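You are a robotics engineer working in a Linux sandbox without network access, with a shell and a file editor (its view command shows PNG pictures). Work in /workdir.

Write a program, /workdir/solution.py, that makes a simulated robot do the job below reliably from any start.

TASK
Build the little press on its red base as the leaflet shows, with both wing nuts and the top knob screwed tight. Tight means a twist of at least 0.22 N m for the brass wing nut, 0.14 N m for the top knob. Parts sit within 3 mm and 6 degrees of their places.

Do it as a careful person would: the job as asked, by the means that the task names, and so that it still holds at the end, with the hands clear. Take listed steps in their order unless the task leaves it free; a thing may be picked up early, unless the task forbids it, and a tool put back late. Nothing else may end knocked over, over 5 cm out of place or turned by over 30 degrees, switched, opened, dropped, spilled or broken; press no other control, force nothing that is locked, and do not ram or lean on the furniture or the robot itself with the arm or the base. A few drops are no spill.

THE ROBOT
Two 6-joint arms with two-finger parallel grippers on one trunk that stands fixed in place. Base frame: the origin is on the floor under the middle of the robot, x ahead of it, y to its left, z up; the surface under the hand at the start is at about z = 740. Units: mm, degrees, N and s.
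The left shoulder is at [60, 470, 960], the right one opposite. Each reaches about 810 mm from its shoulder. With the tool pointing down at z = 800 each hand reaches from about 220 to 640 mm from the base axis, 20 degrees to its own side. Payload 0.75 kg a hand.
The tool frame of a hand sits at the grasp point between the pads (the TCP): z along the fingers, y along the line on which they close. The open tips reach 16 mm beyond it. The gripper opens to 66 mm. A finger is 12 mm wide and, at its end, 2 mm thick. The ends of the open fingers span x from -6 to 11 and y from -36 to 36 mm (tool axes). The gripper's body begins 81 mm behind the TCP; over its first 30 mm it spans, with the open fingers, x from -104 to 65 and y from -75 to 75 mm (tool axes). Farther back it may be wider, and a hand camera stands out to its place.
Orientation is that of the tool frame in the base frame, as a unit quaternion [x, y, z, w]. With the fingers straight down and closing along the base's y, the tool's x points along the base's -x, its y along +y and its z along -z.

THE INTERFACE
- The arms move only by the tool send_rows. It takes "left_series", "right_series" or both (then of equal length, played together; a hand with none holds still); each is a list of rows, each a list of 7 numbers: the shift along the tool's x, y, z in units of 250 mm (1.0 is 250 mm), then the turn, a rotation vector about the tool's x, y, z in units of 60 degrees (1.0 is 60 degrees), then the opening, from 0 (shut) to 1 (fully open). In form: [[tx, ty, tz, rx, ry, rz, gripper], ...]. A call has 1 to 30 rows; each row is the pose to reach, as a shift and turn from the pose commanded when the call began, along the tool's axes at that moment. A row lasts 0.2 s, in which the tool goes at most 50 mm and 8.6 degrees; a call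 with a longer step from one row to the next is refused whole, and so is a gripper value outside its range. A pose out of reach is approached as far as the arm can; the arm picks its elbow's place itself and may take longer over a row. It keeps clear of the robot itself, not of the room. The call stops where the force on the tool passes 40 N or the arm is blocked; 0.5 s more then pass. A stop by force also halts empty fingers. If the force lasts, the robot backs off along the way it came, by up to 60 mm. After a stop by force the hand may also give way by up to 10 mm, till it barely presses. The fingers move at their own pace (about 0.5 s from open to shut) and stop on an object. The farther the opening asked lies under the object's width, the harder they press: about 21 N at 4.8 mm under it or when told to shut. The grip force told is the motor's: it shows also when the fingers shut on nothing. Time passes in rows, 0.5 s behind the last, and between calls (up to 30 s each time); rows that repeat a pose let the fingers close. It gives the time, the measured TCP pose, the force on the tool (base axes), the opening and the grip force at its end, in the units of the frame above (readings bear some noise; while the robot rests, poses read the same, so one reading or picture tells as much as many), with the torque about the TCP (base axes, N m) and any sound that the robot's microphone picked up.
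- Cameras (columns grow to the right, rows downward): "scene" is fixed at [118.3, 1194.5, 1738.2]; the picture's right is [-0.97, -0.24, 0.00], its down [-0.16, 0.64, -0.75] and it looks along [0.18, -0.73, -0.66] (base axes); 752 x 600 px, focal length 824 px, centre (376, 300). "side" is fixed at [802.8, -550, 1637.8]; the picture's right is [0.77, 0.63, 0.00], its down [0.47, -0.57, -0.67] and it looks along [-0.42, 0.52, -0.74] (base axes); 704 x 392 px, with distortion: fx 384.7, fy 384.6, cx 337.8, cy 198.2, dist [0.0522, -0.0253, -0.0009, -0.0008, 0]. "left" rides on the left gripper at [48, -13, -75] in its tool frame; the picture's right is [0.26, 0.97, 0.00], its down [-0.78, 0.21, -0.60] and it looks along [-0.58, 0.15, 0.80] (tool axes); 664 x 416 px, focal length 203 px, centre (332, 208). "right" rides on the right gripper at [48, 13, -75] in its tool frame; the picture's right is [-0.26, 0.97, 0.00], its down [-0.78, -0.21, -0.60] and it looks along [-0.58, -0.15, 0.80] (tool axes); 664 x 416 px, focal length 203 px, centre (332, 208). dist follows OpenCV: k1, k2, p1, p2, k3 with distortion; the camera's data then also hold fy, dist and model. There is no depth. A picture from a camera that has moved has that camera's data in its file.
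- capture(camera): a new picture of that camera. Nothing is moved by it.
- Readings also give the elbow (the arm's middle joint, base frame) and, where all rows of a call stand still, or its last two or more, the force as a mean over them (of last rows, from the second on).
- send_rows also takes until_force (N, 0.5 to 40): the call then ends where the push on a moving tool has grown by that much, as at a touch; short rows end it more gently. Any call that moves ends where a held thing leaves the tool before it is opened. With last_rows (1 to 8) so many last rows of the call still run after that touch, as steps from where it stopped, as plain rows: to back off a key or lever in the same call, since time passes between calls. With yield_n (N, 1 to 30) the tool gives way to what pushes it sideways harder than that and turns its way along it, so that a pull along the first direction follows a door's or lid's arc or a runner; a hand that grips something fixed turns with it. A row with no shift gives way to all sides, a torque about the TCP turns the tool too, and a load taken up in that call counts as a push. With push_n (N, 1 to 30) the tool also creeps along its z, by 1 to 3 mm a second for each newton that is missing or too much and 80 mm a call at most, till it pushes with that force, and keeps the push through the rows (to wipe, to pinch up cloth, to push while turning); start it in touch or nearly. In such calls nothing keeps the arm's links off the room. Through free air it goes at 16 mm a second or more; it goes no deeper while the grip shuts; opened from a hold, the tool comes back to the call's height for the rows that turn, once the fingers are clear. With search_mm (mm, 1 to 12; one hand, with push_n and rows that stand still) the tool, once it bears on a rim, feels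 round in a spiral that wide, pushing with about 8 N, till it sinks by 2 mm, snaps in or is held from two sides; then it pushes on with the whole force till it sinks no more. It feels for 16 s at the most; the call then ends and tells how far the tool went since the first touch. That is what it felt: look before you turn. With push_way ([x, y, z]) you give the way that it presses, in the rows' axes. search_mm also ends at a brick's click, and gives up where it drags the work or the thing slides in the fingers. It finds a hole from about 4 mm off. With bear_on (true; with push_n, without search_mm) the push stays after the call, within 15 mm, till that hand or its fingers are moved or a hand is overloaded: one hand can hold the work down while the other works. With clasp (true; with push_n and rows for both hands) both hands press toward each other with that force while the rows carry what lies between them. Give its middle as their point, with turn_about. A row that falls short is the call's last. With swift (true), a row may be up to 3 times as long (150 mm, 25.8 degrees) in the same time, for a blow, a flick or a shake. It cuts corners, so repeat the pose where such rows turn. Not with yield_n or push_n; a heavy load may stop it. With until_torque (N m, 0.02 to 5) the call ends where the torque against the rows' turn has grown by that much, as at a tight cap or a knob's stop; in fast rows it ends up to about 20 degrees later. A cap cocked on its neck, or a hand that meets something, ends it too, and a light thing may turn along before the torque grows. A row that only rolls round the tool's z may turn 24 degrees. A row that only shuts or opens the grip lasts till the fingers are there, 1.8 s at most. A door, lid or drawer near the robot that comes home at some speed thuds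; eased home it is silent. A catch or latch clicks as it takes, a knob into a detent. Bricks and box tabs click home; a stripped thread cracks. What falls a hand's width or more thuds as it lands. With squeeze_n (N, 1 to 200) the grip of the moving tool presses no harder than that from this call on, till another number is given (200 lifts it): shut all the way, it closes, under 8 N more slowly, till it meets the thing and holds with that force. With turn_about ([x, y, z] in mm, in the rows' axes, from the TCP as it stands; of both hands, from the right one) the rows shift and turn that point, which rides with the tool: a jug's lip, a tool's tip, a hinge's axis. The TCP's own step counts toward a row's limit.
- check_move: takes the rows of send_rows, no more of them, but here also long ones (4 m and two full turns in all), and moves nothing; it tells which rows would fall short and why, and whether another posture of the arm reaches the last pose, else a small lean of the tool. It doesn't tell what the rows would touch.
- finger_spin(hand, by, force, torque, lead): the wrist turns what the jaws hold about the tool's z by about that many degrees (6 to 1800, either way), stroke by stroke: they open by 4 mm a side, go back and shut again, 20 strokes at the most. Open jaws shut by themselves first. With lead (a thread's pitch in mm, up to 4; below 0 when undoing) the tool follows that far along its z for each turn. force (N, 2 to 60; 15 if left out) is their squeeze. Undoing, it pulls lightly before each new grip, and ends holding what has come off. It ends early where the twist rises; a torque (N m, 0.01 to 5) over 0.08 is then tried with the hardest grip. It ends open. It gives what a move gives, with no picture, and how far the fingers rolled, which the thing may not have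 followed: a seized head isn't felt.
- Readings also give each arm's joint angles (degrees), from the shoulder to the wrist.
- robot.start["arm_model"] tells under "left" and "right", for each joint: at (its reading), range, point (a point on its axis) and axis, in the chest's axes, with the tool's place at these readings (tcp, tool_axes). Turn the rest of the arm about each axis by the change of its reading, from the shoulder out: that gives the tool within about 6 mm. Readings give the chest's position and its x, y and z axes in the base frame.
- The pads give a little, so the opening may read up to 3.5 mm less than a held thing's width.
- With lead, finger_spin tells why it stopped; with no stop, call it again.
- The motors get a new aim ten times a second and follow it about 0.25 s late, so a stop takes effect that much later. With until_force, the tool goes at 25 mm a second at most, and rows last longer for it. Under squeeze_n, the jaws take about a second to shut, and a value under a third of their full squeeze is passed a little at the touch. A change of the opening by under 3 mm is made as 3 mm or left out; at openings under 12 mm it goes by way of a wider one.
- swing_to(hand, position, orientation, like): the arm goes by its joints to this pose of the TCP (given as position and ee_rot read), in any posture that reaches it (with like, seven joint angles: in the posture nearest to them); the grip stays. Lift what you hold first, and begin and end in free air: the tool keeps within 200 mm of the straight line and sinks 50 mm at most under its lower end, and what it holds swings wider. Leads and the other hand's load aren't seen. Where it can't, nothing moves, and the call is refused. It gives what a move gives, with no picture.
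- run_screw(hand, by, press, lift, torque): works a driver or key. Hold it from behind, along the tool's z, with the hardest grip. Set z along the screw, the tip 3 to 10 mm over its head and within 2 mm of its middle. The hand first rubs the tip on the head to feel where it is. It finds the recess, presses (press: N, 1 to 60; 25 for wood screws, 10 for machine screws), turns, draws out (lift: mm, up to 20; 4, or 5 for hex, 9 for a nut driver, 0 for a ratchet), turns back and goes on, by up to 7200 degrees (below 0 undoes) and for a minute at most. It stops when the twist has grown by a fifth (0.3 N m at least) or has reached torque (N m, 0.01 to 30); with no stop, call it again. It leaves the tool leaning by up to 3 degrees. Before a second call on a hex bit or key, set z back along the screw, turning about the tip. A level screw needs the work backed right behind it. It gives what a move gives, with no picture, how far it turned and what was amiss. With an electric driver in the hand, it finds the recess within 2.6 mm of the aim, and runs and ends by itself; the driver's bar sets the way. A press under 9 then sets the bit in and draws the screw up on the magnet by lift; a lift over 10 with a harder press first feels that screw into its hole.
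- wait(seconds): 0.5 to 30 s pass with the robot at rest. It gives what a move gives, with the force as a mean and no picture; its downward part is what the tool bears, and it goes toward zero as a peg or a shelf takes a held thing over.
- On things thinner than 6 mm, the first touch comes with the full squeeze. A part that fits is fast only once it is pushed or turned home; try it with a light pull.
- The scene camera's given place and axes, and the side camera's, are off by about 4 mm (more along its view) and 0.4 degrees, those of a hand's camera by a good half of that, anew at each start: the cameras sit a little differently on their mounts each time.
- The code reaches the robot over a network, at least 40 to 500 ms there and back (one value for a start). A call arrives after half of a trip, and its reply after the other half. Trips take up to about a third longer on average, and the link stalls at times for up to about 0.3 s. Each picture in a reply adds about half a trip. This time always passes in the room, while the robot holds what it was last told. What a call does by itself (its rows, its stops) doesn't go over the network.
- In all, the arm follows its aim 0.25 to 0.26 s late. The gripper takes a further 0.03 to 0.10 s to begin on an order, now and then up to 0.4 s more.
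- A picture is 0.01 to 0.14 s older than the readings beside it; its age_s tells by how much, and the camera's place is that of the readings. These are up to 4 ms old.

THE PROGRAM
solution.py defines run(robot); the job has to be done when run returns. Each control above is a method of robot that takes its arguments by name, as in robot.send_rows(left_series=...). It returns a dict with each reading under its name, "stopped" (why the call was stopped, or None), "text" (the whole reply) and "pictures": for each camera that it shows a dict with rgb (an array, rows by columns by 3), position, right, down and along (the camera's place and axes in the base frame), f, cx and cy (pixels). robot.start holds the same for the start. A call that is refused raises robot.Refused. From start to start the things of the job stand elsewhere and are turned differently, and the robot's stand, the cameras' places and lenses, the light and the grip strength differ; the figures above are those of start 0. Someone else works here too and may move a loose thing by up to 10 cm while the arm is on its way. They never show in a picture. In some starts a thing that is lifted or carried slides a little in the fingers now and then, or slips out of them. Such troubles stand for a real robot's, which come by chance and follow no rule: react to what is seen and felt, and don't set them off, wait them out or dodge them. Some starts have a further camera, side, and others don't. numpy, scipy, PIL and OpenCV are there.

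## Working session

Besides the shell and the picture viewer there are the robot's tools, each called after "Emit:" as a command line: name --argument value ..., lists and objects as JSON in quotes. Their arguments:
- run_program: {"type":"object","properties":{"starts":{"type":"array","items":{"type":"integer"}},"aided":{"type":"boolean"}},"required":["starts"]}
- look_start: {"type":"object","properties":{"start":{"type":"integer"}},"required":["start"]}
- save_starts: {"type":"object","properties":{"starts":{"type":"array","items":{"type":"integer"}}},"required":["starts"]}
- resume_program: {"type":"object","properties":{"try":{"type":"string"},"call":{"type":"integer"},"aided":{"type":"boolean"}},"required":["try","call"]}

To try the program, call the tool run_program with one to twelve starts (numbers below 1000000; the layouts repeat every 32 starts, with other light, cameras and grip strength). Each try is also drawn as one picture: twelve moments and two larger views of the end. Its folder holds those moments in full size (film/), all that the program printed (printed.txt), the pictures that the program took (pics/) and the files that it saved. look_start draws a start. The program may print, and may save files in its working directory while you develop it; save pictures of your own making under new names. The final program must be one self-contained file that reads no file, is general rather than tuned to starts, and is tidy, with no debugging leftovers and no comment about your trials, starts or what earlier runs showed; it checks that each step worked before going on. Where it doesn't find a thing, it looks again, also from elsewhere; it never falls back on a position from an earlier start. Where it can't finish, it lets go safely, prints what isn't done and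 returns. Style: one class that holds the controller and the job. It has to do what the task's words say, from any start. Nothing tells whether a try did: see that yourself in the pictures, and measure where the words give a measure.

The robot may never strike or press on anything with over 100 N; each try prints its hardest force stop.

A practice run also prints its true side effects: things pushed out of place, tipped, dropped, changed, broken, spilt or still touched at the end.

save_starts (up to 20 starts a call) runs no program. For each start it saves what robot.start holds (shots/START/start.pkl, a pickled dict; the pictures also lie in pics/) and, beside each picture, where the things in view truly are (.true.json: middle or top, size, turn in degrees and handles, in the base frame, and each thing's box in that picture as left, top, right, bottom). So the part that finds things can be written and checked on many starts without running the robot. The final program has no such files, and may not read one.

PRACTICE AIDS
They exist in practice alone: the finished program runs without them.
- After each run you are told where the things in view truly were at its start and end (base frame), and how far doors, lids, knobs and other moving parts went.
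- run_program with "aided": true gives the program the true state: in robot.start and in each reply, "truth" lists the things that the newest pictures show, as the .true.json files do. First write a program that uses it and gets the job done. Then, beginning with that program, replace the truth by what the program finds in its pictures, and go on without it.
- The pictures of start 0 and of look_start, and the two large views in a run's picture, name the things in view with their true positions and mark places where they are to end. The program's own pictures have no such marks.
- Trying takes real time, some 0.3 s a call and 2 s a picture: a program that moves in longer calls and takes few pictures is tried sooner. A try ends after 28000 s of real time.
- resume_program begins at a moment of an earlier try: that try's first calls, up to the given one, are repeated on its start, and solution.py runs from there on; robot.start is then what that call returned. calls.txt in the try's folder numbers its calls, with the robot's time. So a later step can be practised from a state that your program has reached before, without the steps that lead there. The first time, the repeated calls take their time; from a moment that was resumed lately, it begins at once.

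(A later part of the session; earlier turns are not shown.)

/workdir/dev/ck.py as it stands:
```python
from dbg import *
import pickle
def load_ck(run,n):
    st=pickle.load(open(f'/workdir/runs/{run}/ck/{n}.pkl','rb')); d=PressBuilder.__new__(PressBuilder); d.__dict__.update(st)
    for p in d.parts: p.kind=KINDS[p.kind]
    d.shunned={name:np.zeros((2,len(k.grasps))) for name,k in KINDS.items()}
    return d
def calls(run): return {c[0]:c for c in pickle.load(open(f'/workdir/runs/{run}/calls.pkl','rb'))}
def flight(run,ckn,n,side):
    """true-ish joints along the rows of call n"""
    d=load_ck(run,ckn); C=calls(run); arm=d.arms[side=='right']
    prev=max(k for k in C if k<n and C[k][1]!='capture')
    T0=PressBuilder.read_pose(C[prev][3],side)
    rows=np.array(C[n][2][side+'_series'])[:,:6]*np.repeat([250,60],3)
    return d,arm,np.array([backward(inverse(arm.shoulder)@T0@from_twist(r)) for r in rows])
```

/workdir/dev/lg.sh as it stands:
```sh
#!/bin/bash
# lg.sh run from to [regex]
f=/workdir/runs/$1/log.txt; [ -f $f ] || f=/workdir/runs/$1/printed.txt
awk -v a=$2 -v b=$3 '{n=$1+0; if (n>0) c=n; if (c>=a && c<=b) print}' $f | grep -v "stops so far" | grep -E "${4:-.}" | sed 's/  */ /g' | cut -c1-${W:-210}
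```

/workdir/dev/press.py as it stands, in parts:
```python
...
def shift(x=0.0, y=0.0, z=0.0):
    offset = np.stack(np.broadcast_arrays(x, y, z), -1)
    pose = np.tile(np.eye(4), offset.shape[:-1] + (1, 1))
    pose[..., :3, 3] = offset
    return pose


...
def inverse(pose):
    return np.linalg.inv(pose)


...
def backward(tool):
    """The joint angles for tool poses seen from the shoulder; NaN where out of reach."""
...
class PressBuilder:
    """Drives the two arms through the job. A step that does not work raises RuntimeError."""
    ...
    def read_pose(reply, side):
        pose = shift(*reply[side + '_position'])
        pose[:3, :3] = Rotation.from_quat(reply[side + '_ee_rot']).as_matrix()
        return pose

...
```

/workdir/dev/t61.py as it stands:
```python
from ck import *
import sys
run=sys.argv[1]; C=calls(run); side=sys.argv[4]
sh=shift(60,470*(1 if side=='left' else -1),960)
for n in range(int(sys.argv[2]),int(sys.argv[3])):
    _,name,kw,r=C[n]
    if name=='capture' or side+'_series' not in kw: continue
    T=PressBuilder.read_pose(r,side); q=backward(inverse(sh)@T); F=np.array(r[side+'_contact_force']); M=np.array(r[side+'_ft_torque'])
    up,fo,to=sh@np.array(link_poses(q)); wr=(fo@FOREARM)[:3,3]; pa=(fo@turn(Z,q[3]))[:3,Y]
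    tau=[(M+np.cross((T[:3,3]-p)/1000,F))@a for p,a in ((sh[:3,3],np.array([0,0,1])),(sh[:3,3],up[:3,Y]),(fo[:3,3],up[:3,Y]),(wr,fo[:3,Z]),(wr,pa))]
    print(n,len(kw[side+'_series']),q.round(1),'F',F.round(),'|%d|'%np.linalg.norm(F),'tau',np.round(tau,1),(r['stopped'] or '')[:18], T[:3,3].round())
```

```bash
cd /workdir/dev && cat > t80.py <<'E'
from ck import *
import glob,sys
for f in sorted(glob.glob('/workdir/runs/03[0-2]*/calls.pkl'))+sorted(glob.glob('/workdir/runs/02[6-9]*/calls.pkl')):
    run=f.split('/')[-2]; C=calls(run); mx=np.full(6,-999.); mn=-mx; hits=[]
    for n,(_,name,kw,r) in C.items():
        if name!='send_rows': continue
        for k in r:
            if 'reach' in k: hits.append((n,k,str(r[k])[:90]))
        for side in('left','right'):
            if side+'_series' in kw:
                q=backward(inverse(shift(60,470*(1 if side=='left' else -1),960))@PressBuilder.read_pose(r,side)); mx=np.fmax(mx,q); mn=np.fmin(mn,q)
    print(run,'sh %.0f el %.0f..%.0f tw %.0f pitch %.0f..%.0f roll %.0f'%(mx[1],mn[2],mx[2],max(mx[3],-mn[3]),mn[4],mx[4],max(mx[5],-mn[5])),hits)
E
python t80.py | cut -c1-260
```

```text
030_start66 sh 65 el 31..147 tw 64 pitch 23..108 roll 161 []
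030_start67 sh 69 el 24..125 tw 65 pitch 12..101 roll 165 []
030_start71 sh 66 el 28..118 tw 65 pitch 16..101 roll 160 []
030_start76 sh 70 el 22..150 tw 110 pitch 19..108 roll 163 []
030_start77 sh 67 el 26..152 tw 90 pitch 18..107 roll 150 []
030_start78 sh 68 el 25..134 tw 87 pitch 22..125 roll 158 [(432, 'right hand out of reach, approached as far as the arm can', 'row 14 (row 14: joint 5 at its end (1 is at the shoulder); short by 6.0 mm and 0.0 degrees')]
030_start80 sh 66 el 25..141 tw 62 pitch 8..100 roll 167 []
030_start81 sh 60 el 22..141 tw 98 pitch 19..109 roll 162 []
030_start82 sh 61 el 28..128 tw 78 pitch 23..113 roll 161 []
030_start83 sh 60 el 21..145 tw 112 pitch 20..113 roll 161 []
031_start71 sh 64 el 22..122 tw 85 pitch 26..109 roll 170 []
032_start101 sh 62 el 17..147 tw 107 pitch 21..105 roll 159 []
032_start103 sh 66 el 29..118 tw 62 pitch 18..108 roll 160 []
032_start105 sh 63 el 27..157 tw 67 pitch 23..107 roll 165 []
032_start107 sh 58 el 27..132 tw 43 pitch 27..115 roll 165 []
032_start108 sh 70 el 23..141 tw 72 pitch 23..104 roll 163 []
032_start110 sh 57 el 12..164 tw 102 pitch 31..126 roll 175 [(96, 'left hand out of reach, approached as far as the arm can', 'row 6 (row 6: joint 5 at its end (1 is at the shoulder); short by 6.0 mm and 0.0 degrees)'), (97, 'left hand out of reach, approached
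032_start112 sh 66 el 28..141 tw 58 pitch 8..100 roll 167 []
032_start96 sh 64 el 25..147 tw 76 pitch 20..111 roll 160 []
032_start98 sh 65 el 25..147 tw 65 pitch 18..100 roll 161 []
032_start99 sh 67 el 24..127 tw 62 pitch 12..102 roll 164 []
026_start46 sh 57 el 41..113 tw 36 pitch 31..100 roll 157 []
026_start48 sh 61 el 38..113 tw 49 pitch 11..100 roll 165 []
027_start46 sh 57 el 40..113 tw 36 pitch 32..100 roll 157 []
027_start48 sh 61 el 29..114 tw 49 pitch 11..100 roll 165 []
028_start34 sh 55 el 30..118 tw 48 pitch 26..100 roll 161 []
028_start46 sh 71 el 15..113 tw 57 pitch 28..107 roll 158 []
028_start48 sh 62 el 21..134 tw 88 pitch 11..124 roll 166 []
028_start51 sh 58 el 34..123 tw 41 pitch 22..105 roll 161 []
029_start14 sh 57 el 31..113 tw 45 pitch 28..100 roll 157 []
029_start16 sh 60 el 31..131 tw 94 pitch 8..102 roll 167 []
029_start46 sh 57 el 40..113 tw 50 pitch 29..100 roll 158 []
029_start48 sh 60 el 29..136 tw 103 pitch 8..111 roll 167 []
```

```bash
cd /workdir/dev && ./lg.sh 032_start110 80 112 | cut -c1-220; python t61.py 032_start110 86 104 left | cut -c1-200
```

```text
80 201s > check_seats 
80 201s base error [ 0.4 0.5 -0. -0. 0.1 -0.1]
80 201s seat plate True q0.69 w890 [ 1. 0.2 0.6 -0. 0. 0.2] true [511 0 767] y-19 t0 z[754 781]
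80 201s ADVANCE stave
80 201s > pick_up stave left cost 12.0 seat 0 lean 56 55 w57 [423.7 468.3 739.8 y-161 t0] -> [562.5 -5.9 754.0 y0 t0] cpu 1
83 211s fit stave q0.59 w122 [424.5 466.7 739.7 y-159 t1] moved [-0.2 1.8 -0.1 0. 0.8 1.6] true [425 475 780] y-160 t0 z[740 820]
83 211s lies [424.5 466.7 739.7 y-159 t1] contrast 0.00
83 211s > tell_ends 
85 216s fit stave q0.53 w216 [423.3 467.2 740.0 y-160 t2] moved [ 0.9 -0.9 0.3 0.5 1.3 -0.9] true [425 475 780] y-160 t0 z[740 820]
85 216s < pick_up False
85 216s ADVANCE stave
85 216s > pick_up stave left cost 12.0 seat 0 lean 54 55 w57 [423.3 467.2 740.0 y-160 t2] -> [562.5 -5.9 754.0 y0 t0] cpu 1
87 220s fit stave q0.59 w109 [425.1 466.5 739.7 y-159 t1] moved [-1.4 1.3 -0.4 -0.2 -0.9 0.9] true [425 475 780] y-160 t0 z[740 820]
87 220s lies [425.3 465.6 740.0 y-159 t1] contrast 0.70
89 222s fit stave q0.55 w198 [425.1 466.0 739.4 y-159 t1] moved [ 0.1 -0.4 -0.5 0.2 -0.4 -0.1] true [425 475 780] y-160 t0 z[740 820]
92 226s settle S(1.5 -0.8 6.5) (-0.2 -1.2 2.5|3) (0.3 -0.2 0.3|3) [-0.5 0.1 -0.2] elbow 67
93 227s gap 0 -> 59.4 force 27.5
95 228s fit stave q0.63 w144 [421.7 465.3 756.2 y-159 t1] moved [ 2.7 1.3 -1.4 1.2 -0.5 -1.2] true [424 474 798] y-160 t0 z[758 838]
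95 228s in hand [-0.3 -0. 2.7 0.4 0.4 1.6]
95 228s < pick_up True
95 228s > fit_in 
97 232s > hover 
98 232s fit stave q0.65 w150 [422.4 465.1 855.1 y-160 t1] moved [ 0.3 -0.4 -0.6 -0.3 0.1 -0.3] true [425 473 898] y-160 t0 z[857 938]
98 232s in hand [-0.6 -0. 3.4 -0. 0.3 1.6]
98 232s base error [0. 0. 0. 0. 0. 0.]
98 232s place miss [ 140.1 -471. -101.1] [ 0.4 1.3 159.5] elbow 64
102 247s !! hover out of reach
102 247s !! fit_in out of reach
102 247s > withdraw 
103 252s > put_aside 
105 256s fit stave q0.54 w144 [337.6 252.7 1008.1 y101 t60] moved [ 0.1 0.5 -0.1 0.3 0.2 0. ] true [ 318 278 1033] y98 t62 z[ 998 1069]
105 256s in hand [-0.5 -0.1 3.8 0.2 0.1 1.8]
86 12 [  7.1  47.3  68.4 -12.3 117.7 -14.5] F [-17.  -3.   1.] |17| tau [-1.   0.7  3.7  0.2  1.9]  [434. 478. 874.]
88 3 [  7.9  57.1  58.9 -12.6 117.6 -14.7] F [-17.  -3.   4.] |17| tau [-0.9  1.   4.   0.3  2.8]  [456. 486. 826.]
90 3 [  7.4  53.7  67.2 -12.6 112.3 -13.9] F [2. 1. 4.] |4| tau [ 0.3 -1.5 -0.8 -0.2  0.5]  [439. 478. 819.]
91 1 [  7.4  54.4  67.1 -12.6 112.4 -14. ] F [-3. -1.  3.] |4| tau [-0.2 -0.7  0.6 -0.2  1.1]  [438. 478. 815.]
92 1 [  7.3  54.5  67.1 -12.3 111.8 -14.3] F [4. 0. 3.] |5| tau [ 0.1 -1.6 -1.2 -0.4  0.3]  [438. 479. 813.]
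93 3 [  7.4  54.4  67.2 -12.2 111.8 -14.5] F [6. 1. 5.] |7| tau [ 0.3 -2.8 -2.2 -0.3 -0. ]  [438. 479. 813.]
94 2 [  7.4  52.7  67.3 -12.3 113.9 -14.7] F [17.  2. -9.] |19| tau [ 0.5  0.9 -3.8  0.  -3.8]  [437. 480. 830.]
96 30 [  7.4  43.5  64.7 -14.1 125.6 -18.4] F [ 4.  0. -7.] |8| tau [ 0.1  2.4 -0.1  0.2 -1.8]  [437. 479. 929.]
97 14 [  7.4  43.3  64.6 -14.1 125.6 -17.8] F [ 6. -0. -5.] |7| tau [-0.1  1.9 -0.4 -0.1 -1.5]  [438. 479. 930.]
99 30 [  -5.   -17.5  118.4  -26.4   43.8 -174.8] F [-9.  1. -4.] |9| tau [-0.4  0.9  3.8  0.4  2.1]  [ 433.  376. 1058.]
100 30 [  -4.9  -17.2  118.1  -26.1   43.8 -175.3] F [-9.  2. -4.] |9| tau [-0.3  0.8  3.7  0.4  1.9]  [ 435.  377. 1058.]
101 30 [ 12.5  -3.2 143.9 -94.5  53.9  48.4] F [ 2. -1.  5.] |5| tau [-0.2 -1.5 -1.7 -0.5  0.4]  [405. 382. 948.]
102 3 [ 13.5  -0.9 144.9 -97.6  56.2  52. ] F [ 2. -0.  4.] |4| tau [ 0.1 -1.2 -1.6 -0.4  0.2]  [405. 383. 941.]
103 24 [-53.3 -50.8 123.9  30.   94.6 112.1] F [ 3. -2.  5.] |5| tau [-0.4 -0.3 -2.   0.4 -1.2]  [ 216.  427. 1113.]
```

```bash
cd /workdir && cat dev/src/50_plan.py
```

```text
# ------------------------------------------------------------------ grasps and plans

PAD = np.array([3.6, 0.0, 11.0])
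RELAY_COST = 5.0
FIRST_TURN = 60
TABLE_FRONT = 200
BEAM_SEAT = shift(z=74) @ turn(Z, 90)
ELBOW_ROOM = SimpleNamespace(pieces=[rod(210, 0, 1)])
END_FOR_END = shift(z=STAVE_HEIGHT) @ turn(X, 180)


def around(angles, x=0.0, z=0.0):
    """Places at radius x and height z whose y lies along the radius."""
    return turn(Z, np.array(angles, float)) @ shift(x, 0, z) @ turn(Z, -90)


def grasp_family(places, width, most_lean, cost=0.0, final=True, step=10.0):
    """Tool poses that close along the y of the places. Only final ones can bring a part into the press."""
    leans = np.unique(np.linspace(-most_lean, most_lean, 2 * round(most_lean / step) + 1))
    return [(place @ turn(Z, half) @ turn(Y, lean) @ DOWN @ shift(*-PAD), width, cost, final)
            for place in places for half in (0, 180) for lean in leans]


def finger_depth(shape, grasp, width):
    """How deep the closing fingers would cut into a shape in a grasp."""
    points = apply(grasp, np.vstack([finger_points(width + more) for more in (2, 5, 9)]))
    return -np.maximum.reduceat(points @ shape.planes[:, :3].T + shape.planes[:, 3], shape.first, -1).min()


def stave_grasps():
    """Grasps on a stave's slats, shallower where the next slat is in the way.

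    They are the dearer the more the hand camera then looks along the stave.
    """
    for slat in (-22.6, 0, 22.6):
        for deep, width, _, final in grasp_family(shift(-STAVE_RADIUS) @ around([slat], 49.9, 70), 8, 70):
            for step in (0, 2, 4, 6):
                pose = shift(*step * deep[:2, Z], 0.7 * step) @ deep
                if finger_depth(SHAPES['stave'], pose, width) < -0.3:
                    break
            corners = apply(inverse(pose), box(-8, -8, -28, 28, 0, STAVE_HEIGHT)[:4]).reshape(2, 2, 3) - CAMERA
            near_edge = corners[corners[:, 1, 0].argmax()]
            foot, top = np.degrees(np.arctan2(near_edge[:, 0], near_edge[:, 2]))
            yield pose, width, abs(slat) / 30 + step / 4 + 3 * ramp(foot - top, 15, 0), final


def nut_pinches():
    """Grasps aslant across a lying wing nut, for one that can be got at from one side only."""
    for angle, x, z, width, cost in ((0, 14, 13, 19, 6), (18, 11, 11, 24.5, 5), (35, 9, 11, 28, 5),
                                     (52, 5, 10.5, 34, 2), (72, 1.7, 12.5, 39.5, 4)):
        places = shift([-x, x], 0, z) @ turn(X, -90) @ turn(Z, [-angle, angle])
        yield from grasp_family(places, width, 60, cost, False, 5)


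def resting(shape, tilt):
    """The pose of a shape, tilted so, that lies on the table with its middle over the origin."""
    corners = apply(tilt, shape.corners)
    return shift(*-(corners.min(0) + corners.max(0))[:2] / 2, -corners[:, 2].min()) @ tilt


def make_kind(name, seats, grasps, period, entry, spare, look_alike=0, drop=0.0, foot=(0, 0, 0), pitch=0.0,
              approach=None, weight=0.0, axis=X, rests=(0,), rolls=(0,), puts=((0, 0),)):
    """What there is to know about one kind of part.

    seats: its places on the base; drop: how high over them it is let go; entry: how much higher
    its point foot first meets them; approach: from where it comes straight in; period and look_alike:
    the turns after which it fits and looks the same again; spare: how much wider than the part the
    fingers open; pitch: that of its thread; weight: in N, where it matters;
    rests: the tilts about axis in which it may lie, and rolls: how it may then roll;
    puts: the tilts in which it may be set down, each with the one in which it then comes to rest.
    """
    shape = SHAPES[name]
    points = thinned(shape.points, 7)
    nearness = cKDTree(points)
    poses, widths, costs, final = (np.array(column) for column in zip(*grasps))
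    depths = np.array([finger_depth(shape, pose, width) for pose, width in zip(poses, widths)])
    usable = (depths < 1) & (nearness.query(apply(poses, HAND_BODY))[0].min(1) > THICK + 8)
    poses, widths, costs, final = (column[usable] for column in (poses, widths, costs + ramp(depths, -0.5, 1), final))
    lies = []
    for tilt in rests:
        for roll in rolls if tilt == 90 else (0,):
            rest = resting(shape, turn(axis, tilt) @ turn(Z, roll))
            span = 360 if tilt % 180 else look_alike
            count = max(1, round(np.radians(span) * np.hypot(*apply(rest, points)[:, :2].T).max() / 7.5))
            lies.append(turn(Z, (np.arange(count) - count // 2) * span / count) @ rest)
    return SimpleNamespace(
        name=name, shape=shape, points=points, radius=np.hypot(*points[:, :2].T).max(), seats=seats,
        middle=(points.min(0) + points.max(0)) / 2, turns=turn(Z, np.arange(0, 360, period)), round=period <= 20,
        entry=entry, spare=spare, drop=drop, foot=foot, pitch=pitch, look_alike=look_alike, lies=lies,
        approach=np.array(approach or (0, 0, entry + 25)), rests=[resting(shape, turn(axis, tilt)) for tilt in rests],
        stands=np.array([[resting(shape, turn(axis, tilt)) for tilt in put] for put in puts]),
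        weight=weight, grasps=poses, widths=widths, costs=costs, final=final)


HALF_ROUND = range(0, 180, 30)
KINDS = {kind.name: kind for kind in (
    make_kind('plate', [shift(z=FLOOR_Z)], grasp_family(around(range(0, 180, 15), z=18), 15.4, 57, step=9.5),
              period=15, entry=6, spare=24),
    make_kind('stave', list(turn(Z, np.arange(5) * 72) @ shift(STAVE_RADIUS + 0.2, 0, FLOOR_Z)),
              [*stave_grasps(), *grasp_family([shift(-3.5, 0, 70)], 57, 126, 4, step=14),
               *grasp_family(shift(-3.5, 0, [36, 9]), 57, 168, 4.5, False, 14)],
              period=360, entry=7.5, spare=20, look_alike=360, approach=(6, 0, STAVE_HEIGHT + 15),
              axis=Y, rests=(0, 86, -90, 180), puts=((0, 0), (86, 86), (-90, -90))),
    make_kind('hoop', [shift(z=72)], grasp_family(around(range(0, 360, 20), 58.1, 10), 3.2, 42),
              period=20, entry=5, spare=20, drop=19),
    make_kind('beam', [BEAM_SEAT],
              grasp_family(around([90], z=59), 32, 63) + grasp_family(around(HALF_ROUND, z=88), 17.5, 63, 2, False),
              period=180, entry=31, spare=24, look_alike=180, foot=(0, 0, 50), weight=3.5, rests=(0, 112)),
    make_kind('nut', [shift(0, side * POST_Y, 146) for side in (-1, 1)],
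              grasp_family(around([0], z=14.5), 41.5, 170, step=5)
              + grasp_family([shift(0, 2, 5.6) @ turn(X, -90)], 11.3, 35, 3, False, 5)
              + list(nut_pinches()),
              period=15, entry=2, spare=16, look_alike=180, drop=7, pitch=1.25,
              rests=(0, 90, 119), rolls=(0, -14, 14), puts=((0, 0), (18, 0), (35, 0), (90, 90), (119, 119))),
    make_kind('wheel', [BEAM_SEAT @ shift(z=96)],
              grasp_family(around([a + b for a in (22, 45, 68) for b in range(0, 360, 90)], 41, 7), 8, 50),
              period=90, entry=13.5, spare=18, look_alike=90),
    make_kind('knob', [BEAM_SEAT @ shift(z=108)],
              grasp_family(around(HALF_ROUND[1:], z=18), 26, 52) + grasp_family(around([0], z=18), 26, 179),
              period=15, entry=2, spare=20, drop=6, pitch=1.0,
              rests=(0, 62, 90, 180), puts=((0, 0), (18, 0), (62, 62), (90, 90))))}


def nearest_rest(kind, pose):
    return max(kind.rests, key=lambda rest: rest[2, :3] @ pose[2, :3])


def spot_of(kind, pose):
    """The place on the table at which a part's nearest way to rest comes nearest to pose."""
    rest = nearest_rest(kind, pose)
    spot = pose @ inverse(rest)
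    yaw = turn(Z, np.degrees(np.arctan2(spot[1, 0] - spot[0, 1], spot[0, 0] + spot[1, 1])))
    return shift(*(apply(pose, kind.middle) - apply(yaw @ rest, kind.middle))[:2], TABLE_Z) @ yaw


def levelled(kind, pose):
    """A part's pose without the slant that it cannot have, or need not be gripped with, on the table."""
    level = spot_of(kind, pose) @ nearest_rest(kind, pose)
    rise = apply(pose, kind.middle)[2] - apply(level, kind.middle)[2]
    return shift(z=rise) @ level if rise < 5 and level[2, :3] @ pose[2, :3] > 0.92 else pose


def station_costs(arm, tools, gap, lift, layers, leeway, weight=0.0):
    """How awkward each tool pose is, with the way up from it; infinite where it is not to be had."""
    lean, points = 180 - tilt_of(tools), finger_points(gap)
    costs = np.full(lean.shape, np.inf)
    steep = lean < 75
    joints, raised = joints_for(arm, tools[steep]), joints_for(arm, shift(z=lift) @ tools[steep])
    room = np.minimum(room_in_joints(joints), room_in_joints(raised))
    awkward = np.square(np.maximum(10 - room, 0) / 7) + np.square(lean[steep] / 30) + np.square(joints[:, 5] / 170)
    if weight:
        awkward += np.square(np.maximum(strain(raised, weight) - MOST_STRAIN + 0.3, 0) / 0.35)
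        awkward += np.square(np.maximum(48 - raised[:, 2], 0) / 5)
    awkward[room < -5] = np.inf
    within = np.flatnonzero(room >= -5)
    for first in range(0, len(within), 300):
        some = within[first:first + 300]
        clear = arm_clearance(arm, joints[some], points, layers)
        awkward[some] += np.where(clear < 0, np.inf, 12 * np.square(np.maximum(1 - clear / leeway, 0)))
    costs[steep] = awkward
    return costs


def grasp_costs(arms, kind, poses, spare, lift, layers, leeway=8):
    """The cost of each grasp on a part at each of the poses: poses by arms by grasps."""
    costs = np.zeros((len(poses), len(arms), len(kind.grasps)))
    for width in np.unique(kind.widths):
        tools, gap = poses[:, None] @ kind.grasps[kind.widths == width], min(width + spare, FULL_GAP)
        for number, arm in enumerate(arms):
            costs[:, number, kind.widths == width] = station_costs(arm, tools, gap, lift, layers, leeway, kind.weight)
    return costs


def goal_costs(arms, kind, seat, layers):
    """The poses in which a part may be let go over a seat, and the cost of each grasp there."""
    goals = shift(z=kind.drop) @ seat @ kind.turns
    judged = shift(z=4) @ goals if kind.name == 'hoop' else goals
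    costs = np.where(kind.final, grasp_costs(arms, kind, judged, 10, kind.entry + 25, layers, 3.5), np.inf)
    joints = np.stack([joints_for(arm, shift(z=kind.entry + 25) @ goals[:, None] @ kind.grasps) for arm in arms], 1)
    costs += np.square(np.maximum(35 - np.nan_to_num(joints[..., 2]), 0) / 2.5)
    if kind.pitch:
        costs = np.max([np.roll(costs, step, 0) for step in range(FIRST_TURN * len(goals) // 360 + 1)], 0)
        costs[joints[..., 5] > JOINT_HIGH[5] - FIRST_TURN] = np.inf
    return goals, costs


def free_places(kind, ways, layers, base):
    """Poses in which a part may be set down in these ways, and those it then rests in.

    They are spread over the free table, beginning where both arms reach.
    """
    taken = (layers[0] > TABLE_Z).astype(np.uint8).reshape(MAP_SIZE)
    edge = base[0, 3] - TABLE_FRONT + 10 + kind.middle[2] * (kind.name != 'beam')
    taken[:int(edge - MAP_CORNER[0]) // MAP_CELL] = 1
    free = cv2.distanceTransform(1 - taken, cv2.DIST_L2, 3) * MAP_CELL

    def room(points):
        return free[tuple(np.moveaxis((points[..., :2] - MAP_CORNER) // MAP_CELL, -1, 0).astype(int))]

    count, apart, yaw_step = (24, 60, 30) if len(ways) * len(kind.grasps) < 400 else (10, 85, 72)
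    spots = np.mgrid[-180:170:10, -500:501:10].reshape(2, -1).T + base[:2, 3]
    merit = np.minimum(room(spots) - kind.radius, 45) - np.abs(spots[:, 1]) / 12 - spots[:, 0] / 20
    merit[np.hypot(spots[:, 0] - 60, np.abs(spots[:, 1]) + 470) < 640] += 100
    merit[room(spots) < min(kind.radius, 45) + 14] = -np.inf
    chosen = []
    while len(chosen) < count and np.isfinite(merit.max()):
        chosen.append(spots[merit.argmax()])
        merit[np.linalg.norm(spots - chosen[-1], axis=1) < apart] = -np.inf
    places = np.array([shift(*spot, TABLE_Z) @ turn(Z, yaw) @ way
                       for spot in chosen for yaw in range(0, 360, yaw_step) for way in ways]).reshape(-1, 2, 4, 4)
    return places[room(apply(places, kind.points)).min((1, 2)) > 12].swapaxes(0, 1)


def relay_costs(arms, kind, puts, stands, at_goals, layers):
    """The cost of each grasp for setting a part down in each of the puts and going on from there."""
    at_puts = grasp_costs(arms, kind, puts, kind.spare, 15, layers)
    at_stands = at_puts[cKDTree(puts.reshape(-1, 16)).query(stands.reshape(-1, 16))[1]] + kind.costs
    finish = np.where((tilt_of(stands) < 10)[:, None, None], at_goals.min(0), np.inf)
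    via = np.full(at_puts.shape, np.inf)
    for _ in range(3):
        rest = (at_stands + np.minimum(finish, via.min(0))).min((1, 2), keepdims=True)
        via = at_puts + rest + RELAY_COST
    return via


def plan_leg(arms, part, at_start, targets, rests, onward):
    """The best of the moves that take a part to one of the targets, from which the onward costs are given."""
    total = at_start + onward
    target, arm, grasp = np.unravel_index(total.argmin(), total.shape)
    return SimpleNamespace(part=part, cost=total.min(), arm=arms[arm], grasp=part.kind.grasps[grasp], seat=None,
                           width=part.kind.widths[grasp], origin=part.pose, target=targets[target], rest=rests[target])


def cheapest(plans):
    return min(plans, key=lambda plan: plan.cost)
```

```bash
cd /workdir/dev && for s in 99 101 105 108 112; do echo "== $s"; grep -n -B7 '!! \(pick_up\|fit_in\|relay\|screw_down\)' ../runs/032_start$s/log.txt | cut -d- -f2- | cut -c1-230 | grep -v "base error"; done | head -120
```

```text
== 99
315 562s    fit stave q0.55 w99 [520.3 72.1 740.1 y-45 t3] moved [-3.  -0.2  0.3 -0.3  4.2  0.4] true [531  69 780] y-46 t0 z[740 820]
318 573s    fit stave q0.65 w69 [520.6 70.6 740.0 y-42 t1] moved [ 1.3 -0.9 -0.1 -0.1 -1.8  3.4] true [531  69 780] y-46 t0 z[740 820]
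318 573s  < pick_up False
318 573s  ADVANCE stave
318 573s  > pick_up stave left cost 13.0 seat None lean 30 30 w8 [520.6 70.6 740.0 y-42 t1] -> [349.8 23.1 740.0 y90 t0] cpu 1
321 586s   fit stave q0.52 w172 [523.4 70.1 741.2 y-46 t0] moved [ 2.4  1.5  1.3  0.6 -1.5 -3.6] true [531  69 780] y-46 t0 z[740 820]
321 586s   lies [523.4 70.1 741.2 y-46 t0] contrast 1.24
261:321 586s   !! pick_up out of reach
-
356 662s  < pick_up True
356 662s  > relay 
358 669s   fit stave q0.53 w86 [350.0 21.5 765.7 y-90 t0] moved [-0.7 -0.1 -0.6 -0.1  0.5 -0. ] true [360  21 807] y-91 t1 z[766 847]
358 669s   in hand [-1.2 -0.1  3.6  0.2  0.4  1. ]
364 675s   lower (1.6 -1.2 6.2|4) (0.4 -1.2 3.3|4) (-1.3 0.5 -0.4|4) (-0.7 -0.5 -0.5|7) (-0.9 -2.0 -0.7|10) [-0.   0.2  0.1]
366 677s   gap 77 -> 65.9 force 0.2
368 678s   fit stave q0.30 w154 [349.5 20.2 740.1 y-91 t0] moved [ 0.1 -0.4  0.1  0.3 -0.  -0.6] true [358  20 780] y-91 t0 z[740 820]
291:368 678s   !! relay it is not where it was
-
500 892s   fit nut q0.38 w155 [336.2 -430.2 749.1 y146 t90] moved [-0.4  0.3 -0.6  0.2  2.  -1.2] true [ 352 -422  749] y144 t90 z[734 764]
500 892s   lies [336.2 -430.2 749.1 y146 t90] contrast 0.00
502 894s   fit nut q0.33 w142 [336.1 -431.0 749.1 y147 t90] moved [-0.4  0.1 -0.7  0.6  1.5  0.8] true [ 352 -422  749] y144 t90 z[734 764]
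511 902s   settle S(1.0 -0.5 8.3) (-0.4 -1.0 2.7|5) (-1.2 -1.6 0.8|6) (-2.3 -0.9 -0.5|5) (-1.9 -0.7 -0.9|4) (-1.8 -0.7 -0.9|4) (-1.7 -0.9 -1.2|5) (-1.6 -0.8 -1.2|6) (-1.6 -0.8 -1.2|4) [-0.3  0.3  0.7] elbow 112
513 904s   lower (-1.5 -0.9 -1.4|13) (-1.5 -0.9 -1.4|19) [-0.7  0.5  0.7]
515 906s   gap 0 -> 0.0 force 14.5
516 908s   gap 57.5 -> 57.8 force 0.0
403:516 908s   !! pick_up the grip missed
== 101
302 647s   gap 14.2 -> 14.4 force 0.0
304 649s   > check_seats 
304 649s    seat hoop True q0.81 w90 [-0.4 -0.5 -0.2  0.1 -0.1  0. ] true [460 -50 820] y-15 t0 z[812 828]
304 649s  ADVANCE beam
304 649s  > pick_up beam right cost 4.6 seat 0 lean 31 31 w32 [601.2 -116.0 739.5 y62 t0] -> [458.7 -46.1 814.0 y90 t0] cpu 0
306 656s   fit beam q0.16 w384 [599.8 -116.0 739.2 y61 t0] moved [-0.6  1.3 -0.3 -0.4  0.4 -1.2] true [636 -55 798] y61 t0 z[740 855]
257:306 656s   !! pick_up it is not where it was
== 105
647 1116s    seat nut True q0.59 w116 [  0.5  -0.5  -0.   -0.    0.  127.6] true [ 410 -138  897] y127 t0 z[886 909]
647 1116s  ADVANCE wheel
647 1116s  > pick_up wheel right cost 0.0 seat 0 lean 0 0 w8 [404.9 -549.5 740.0 y13 t0] -> [415.4 -51.1 910.0 y90 t0] cpu 0
649 1121s   fit wheel q0.51 w333 [404.4 -548.4 741.7 y15 t1] moved [-0.2  1.2  1.7 -1.5 -0.5  1.6] true [ 399 -546  746] y105 t0 z[740 752]
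649 1121s   lies [404.4 -548.4 741.7 y15 t1] contrast 0.00
651 1122s   fit wheel q0.47 w315 [404.4 -548.0 741.1 y15 t1] moved [ 0.1  0.3 -0.6  1.  -0.1 -0.1] true [ 399 -546  746] y105 t0 z[740 752]
665 1137s   settle S(-0.7 -0.7 7.7) (-0.4 -0.9 7.3|21) (0.0 -0.9 6.5|36) S(-0.3 0.5 7.5) (0.1 0.2 7.1|22) (0.9 0.4 6.7|33) S(0.4 0.6 7.1) (0.6 0.4 6.9|21) (1.1 0.3 6.6|34) S(0.5 -0.6 7.5) (0.7 -0.7 7.2|24) (0.9 -0.7 7.0|35) S(0.4 
546:665 1137s   !! pick_up the hand does not come to rest in its place
== 108
324 558s   settle S(0.9 1.0 7.0) (0.7 1.4 3.6|4) (0.6 0.6 2.6|4) (1.4 0.5 2.8|4) (0.9 0.5 1.6|3) [ 0.3 -0.3 -0.1] elbow 68
325 560s   gap 0 -> 31.5 force 32.8
327 561s   fit beam q0.64 w183 [651.1 -257.2 746.7 y37 t2] moved [-0.4 -0.  -0.1 -0.  -0.  -0.3] true [ 642 -242  805] y-143 t1 z[746 865]
327 561s   in hand [ 1.8  0.   0.4 -0.4 -0.5  0.3]
327 561s  < pick_up True
327 561s  > relay 
328 564s   STOPPED stopped in row 6 (right hand): the held thing left the tool; the commanded pose is now the measured one
288:328 564s   !! relay it slipped out of the fingers
-
619 1026s   fit nut q0.65 w148 [448.7 281.8 746.2 y72 t91] moved [ 1.6  0.8 -1.5  0.1 -1.7 -3.1] true [450 292 749] y72 t90 z[734 764]
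619 1026s   lies [448.7 281.8 746.2 y72 t91] contrast 0.00
621 1029s   fit nut q0.67 w139 [449.2 282.1 746.4 y71 t91] moved [ 0.3  0.2  0.4 -0.  -0.5 -2.8] true [450 292 749] y72 t90 z[734 764]
625 1033s   settle S(-1.3 -0.3 7.0) (-1.1 -0.5 3.2|-7) (0.3 -0.3 2.2|-7) (0.7 -0.3 2.0|-5) [-0.   1.1 -0.1] elbow 67
631 1038s   lower (0.4 -0.2 2.4|-0) (0.9 -0.5 2.3|1) (2.0 -0.7 1.4|2) (2.1 -0.2 2.0|4) (0.5 0.3 -0.9|5) (0.6 0.3 -0.9|10) [-0.2  0.7  0.2]
633 1041s   gap 0 -> 12.6 force 32.9
634 1043s   gap 55.5 -> 54.9 force 0.0
496:634 1043s   !! pick_up the grip missed
== 112
275 434s  > pick_up hoop right cost 2.6 seat 0 lean 31 31 w3 [436.6 -184.6 740.0 y-1 t0] -> [510.7 51.0 831.0 y60 t0] cpu 0
278 444s   fit hoop q0.68 w214 [436.7 -186.0 739.7 y-2 t0] moved [ 0.1 -1.4 -0.3  0.1 -0.3 -0.8] true [ 436 -187  748] y87 t0 z[740 756]
278 444s   lies [436.7 -186.0 739.7 y-2 t0] contrast 0.00
280 445s   fit hoop q0.04 w182 [436.6 -187.0 739.9 y-1 t1] moved [-0.1 -1.   0.2 -0.2 -0.1  0.5] true [ 420 -130  748] y87 t0 z[740 756]
284 449s   settle S(2.3 -1.0 7.1) (1.0 -1.3 3.0|5) (0.3 1.7 1.8|5) (-0.4 0.7 0.1|4) [-0.4 -0.5 -0.2] elbow 104
285 450s   gap 0 -> 0.0 force 16.4
286 451s   gap 23.2 -> 23.0 force 0.1
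248:286 451s   !! pick_up the grip missed
```

```bash
cd /workdir/dev && ./lg.sh 032_start105 665 720 | cut -c1-330 | head -30; python show.py 032_start105 649 651 cols=2; grep -h -A3 '^[0-9]* [0-9]*s   lies' ../runs/03[0-2]*/log.txt | grep -A1 ' lies ' | grep ' fit ' | awk '{print $4,$5,$6}' | sort -k2 | head -24 | tr '\n' ';'
```

```text
665 1137s settle S(-0.7 -0.7 7.7) (-0.4 -0.9 7.3|21) (0.0 -0.9 6.5|36) S(-0.3 0.5 7.5) (0.1 0.2 7.1|22) (0.9 0.4 6.7|33) S(0.4 0.6 7.1) (0.6 0.4 6.9|21) (1.1 0.3 6.6|34) S(0.5 -0.6 7.5) (0.7 -0.7 7.2|24) (0.9 -
665 1137s !! pick_up the hand does not come to rest in its place
665 1137s > withdraw 
667 1141s > take_stock 
687 1182s SURVEY 0 [669, 671, 673, 675, 678, 680, 682, 684, 686, 687]
687 1182s stock cpu 5 12 parts; leaflet [722.1 -80.4 742.1 y-1 t0]
687 1182s ADVANCE wheel
687 1182s > pick_up wheel right cost 0.1 seat 0 lean 0 0 w8 [404.4 -548.0 741.1 y15 t1] -> [415.4 -51.1 910.0 y90 t0] cpu 0
689 1190s fit wheel q0.54 w333 [407.1 -547.9 742.3 y14 t1] moved [ 2.7 -0.5 1.1 -0.4 -0.4 -0.6] true [ 401 -546 746] y104 t0 z[740 752]
689 1190s lies [407.1 -547.9 742.3 y14 t1] contrast 0.00
691 1191s fit wheel q0.52 w323 [406.8 -548.0 742.3 y13 t1] moved [-0.3 -0. 0. 0.1 0.2 -0.6] true [ 401 -546 746] y104 t0 z[740 752]
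694 1195s settle S(1.0 -0.7 7.5) (1.6 -0.5 4.0|5) (0.9 -0.5 0.9|5) [ 0. -0.1 0. ] elbow 125
695 1196s gap 0 -> 7.4 force 22.4
697 1197s fit wheel q0.37 w315 [401.9 -545.2 754.5 y13 t2] moved [-1. 2. -3.7 -1.7 -0.4 0.1] true [ 395 -544 761] y108 t1 z[754 769]
697 1197s in hand [ 3.4 -0.1 3.9 -0.4 -2.6 -0.1]
697 1197s < pick_up True
697 1197s > fit_in 
699 1209s > hover 
700 1209s fit wheel q0.41 w311 [416.9 -51.7 943.0 y90 t1] moved [-0.2 -0.1 -0.2 -0.6 0.5 0.1] true [412 -51 951] y-175 t2 z[942 960]
700 1209s in hand [ 3.3 -0.2 3.6 0.4 -3. -0.2]
700 1209s base error [-0.5 -0.1 -0.1 -0. -0. -0. ]
700 1209s place miss [ -2. 0.6 -33.2] [ 1. 0.3 -0.2] elbow 41
702 1213s fit wheel q0.43 w310 [414.7 -52.2 931.6 y90 t1] moved [-0.1 -0.1 0.4 0.1 0.6 0.1] true [410 -51 939] y-176 t2 z[931 947]
702 1213s in hand [ 3.3 -0.3 2.8 0.9 -2.8 -0.3]
702 1213s base error [-0.5 -0. -0.1 0. -0. -0. ]
702 1213s place miss [ 0.1 1.1 -21.7] [ 0.8 -0.1 -0. ] elbow 46
704 1217s settle (-0.1 -0.9 2.7|-4) (0.3 0.6 3.3|-1) [0.4 0.1 0.1] elbow 46
720 1232s lower (0.6 1.4 20.5|1) (0.3 0.8 18.9|-2) (-0.3 -0.3 16.5|1) (0.1 -0.3 15.1|-0) (0.0 -0.0 12.5|1) (-0.2 -0.4 9.0|2) (-0.1 0.1 7.5|2) (0.1 0.4 7.2|3) (-0.0 0.9 5.3|1) (-0.1 1.0 2.9|0) (-0.4 0.7 -1.7|2) 
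hoop q0.04 w182;nut q0.33 w142;stave q0.40 w115;stave q0.41 w270;plate q0.42 w1004;wheel q0.43 w228;stave q0.44 w276;nut q0.45 w156;stave q0.46 w115;stave q0.46 w133;stave q0.46 w145;beam q0.46 w238;knob q0.46 w79;plate q0.46 w933;stave q0.47 w134;stave q0.47 w159;wheel q0.47 w236;wheel q0.47 w315;plate q0.47 w837;plate q0.48 w1004;stave q0.48 w167;wheel q0.48 w274;wheel q0.48 w280;stave q0.48 w347;
```

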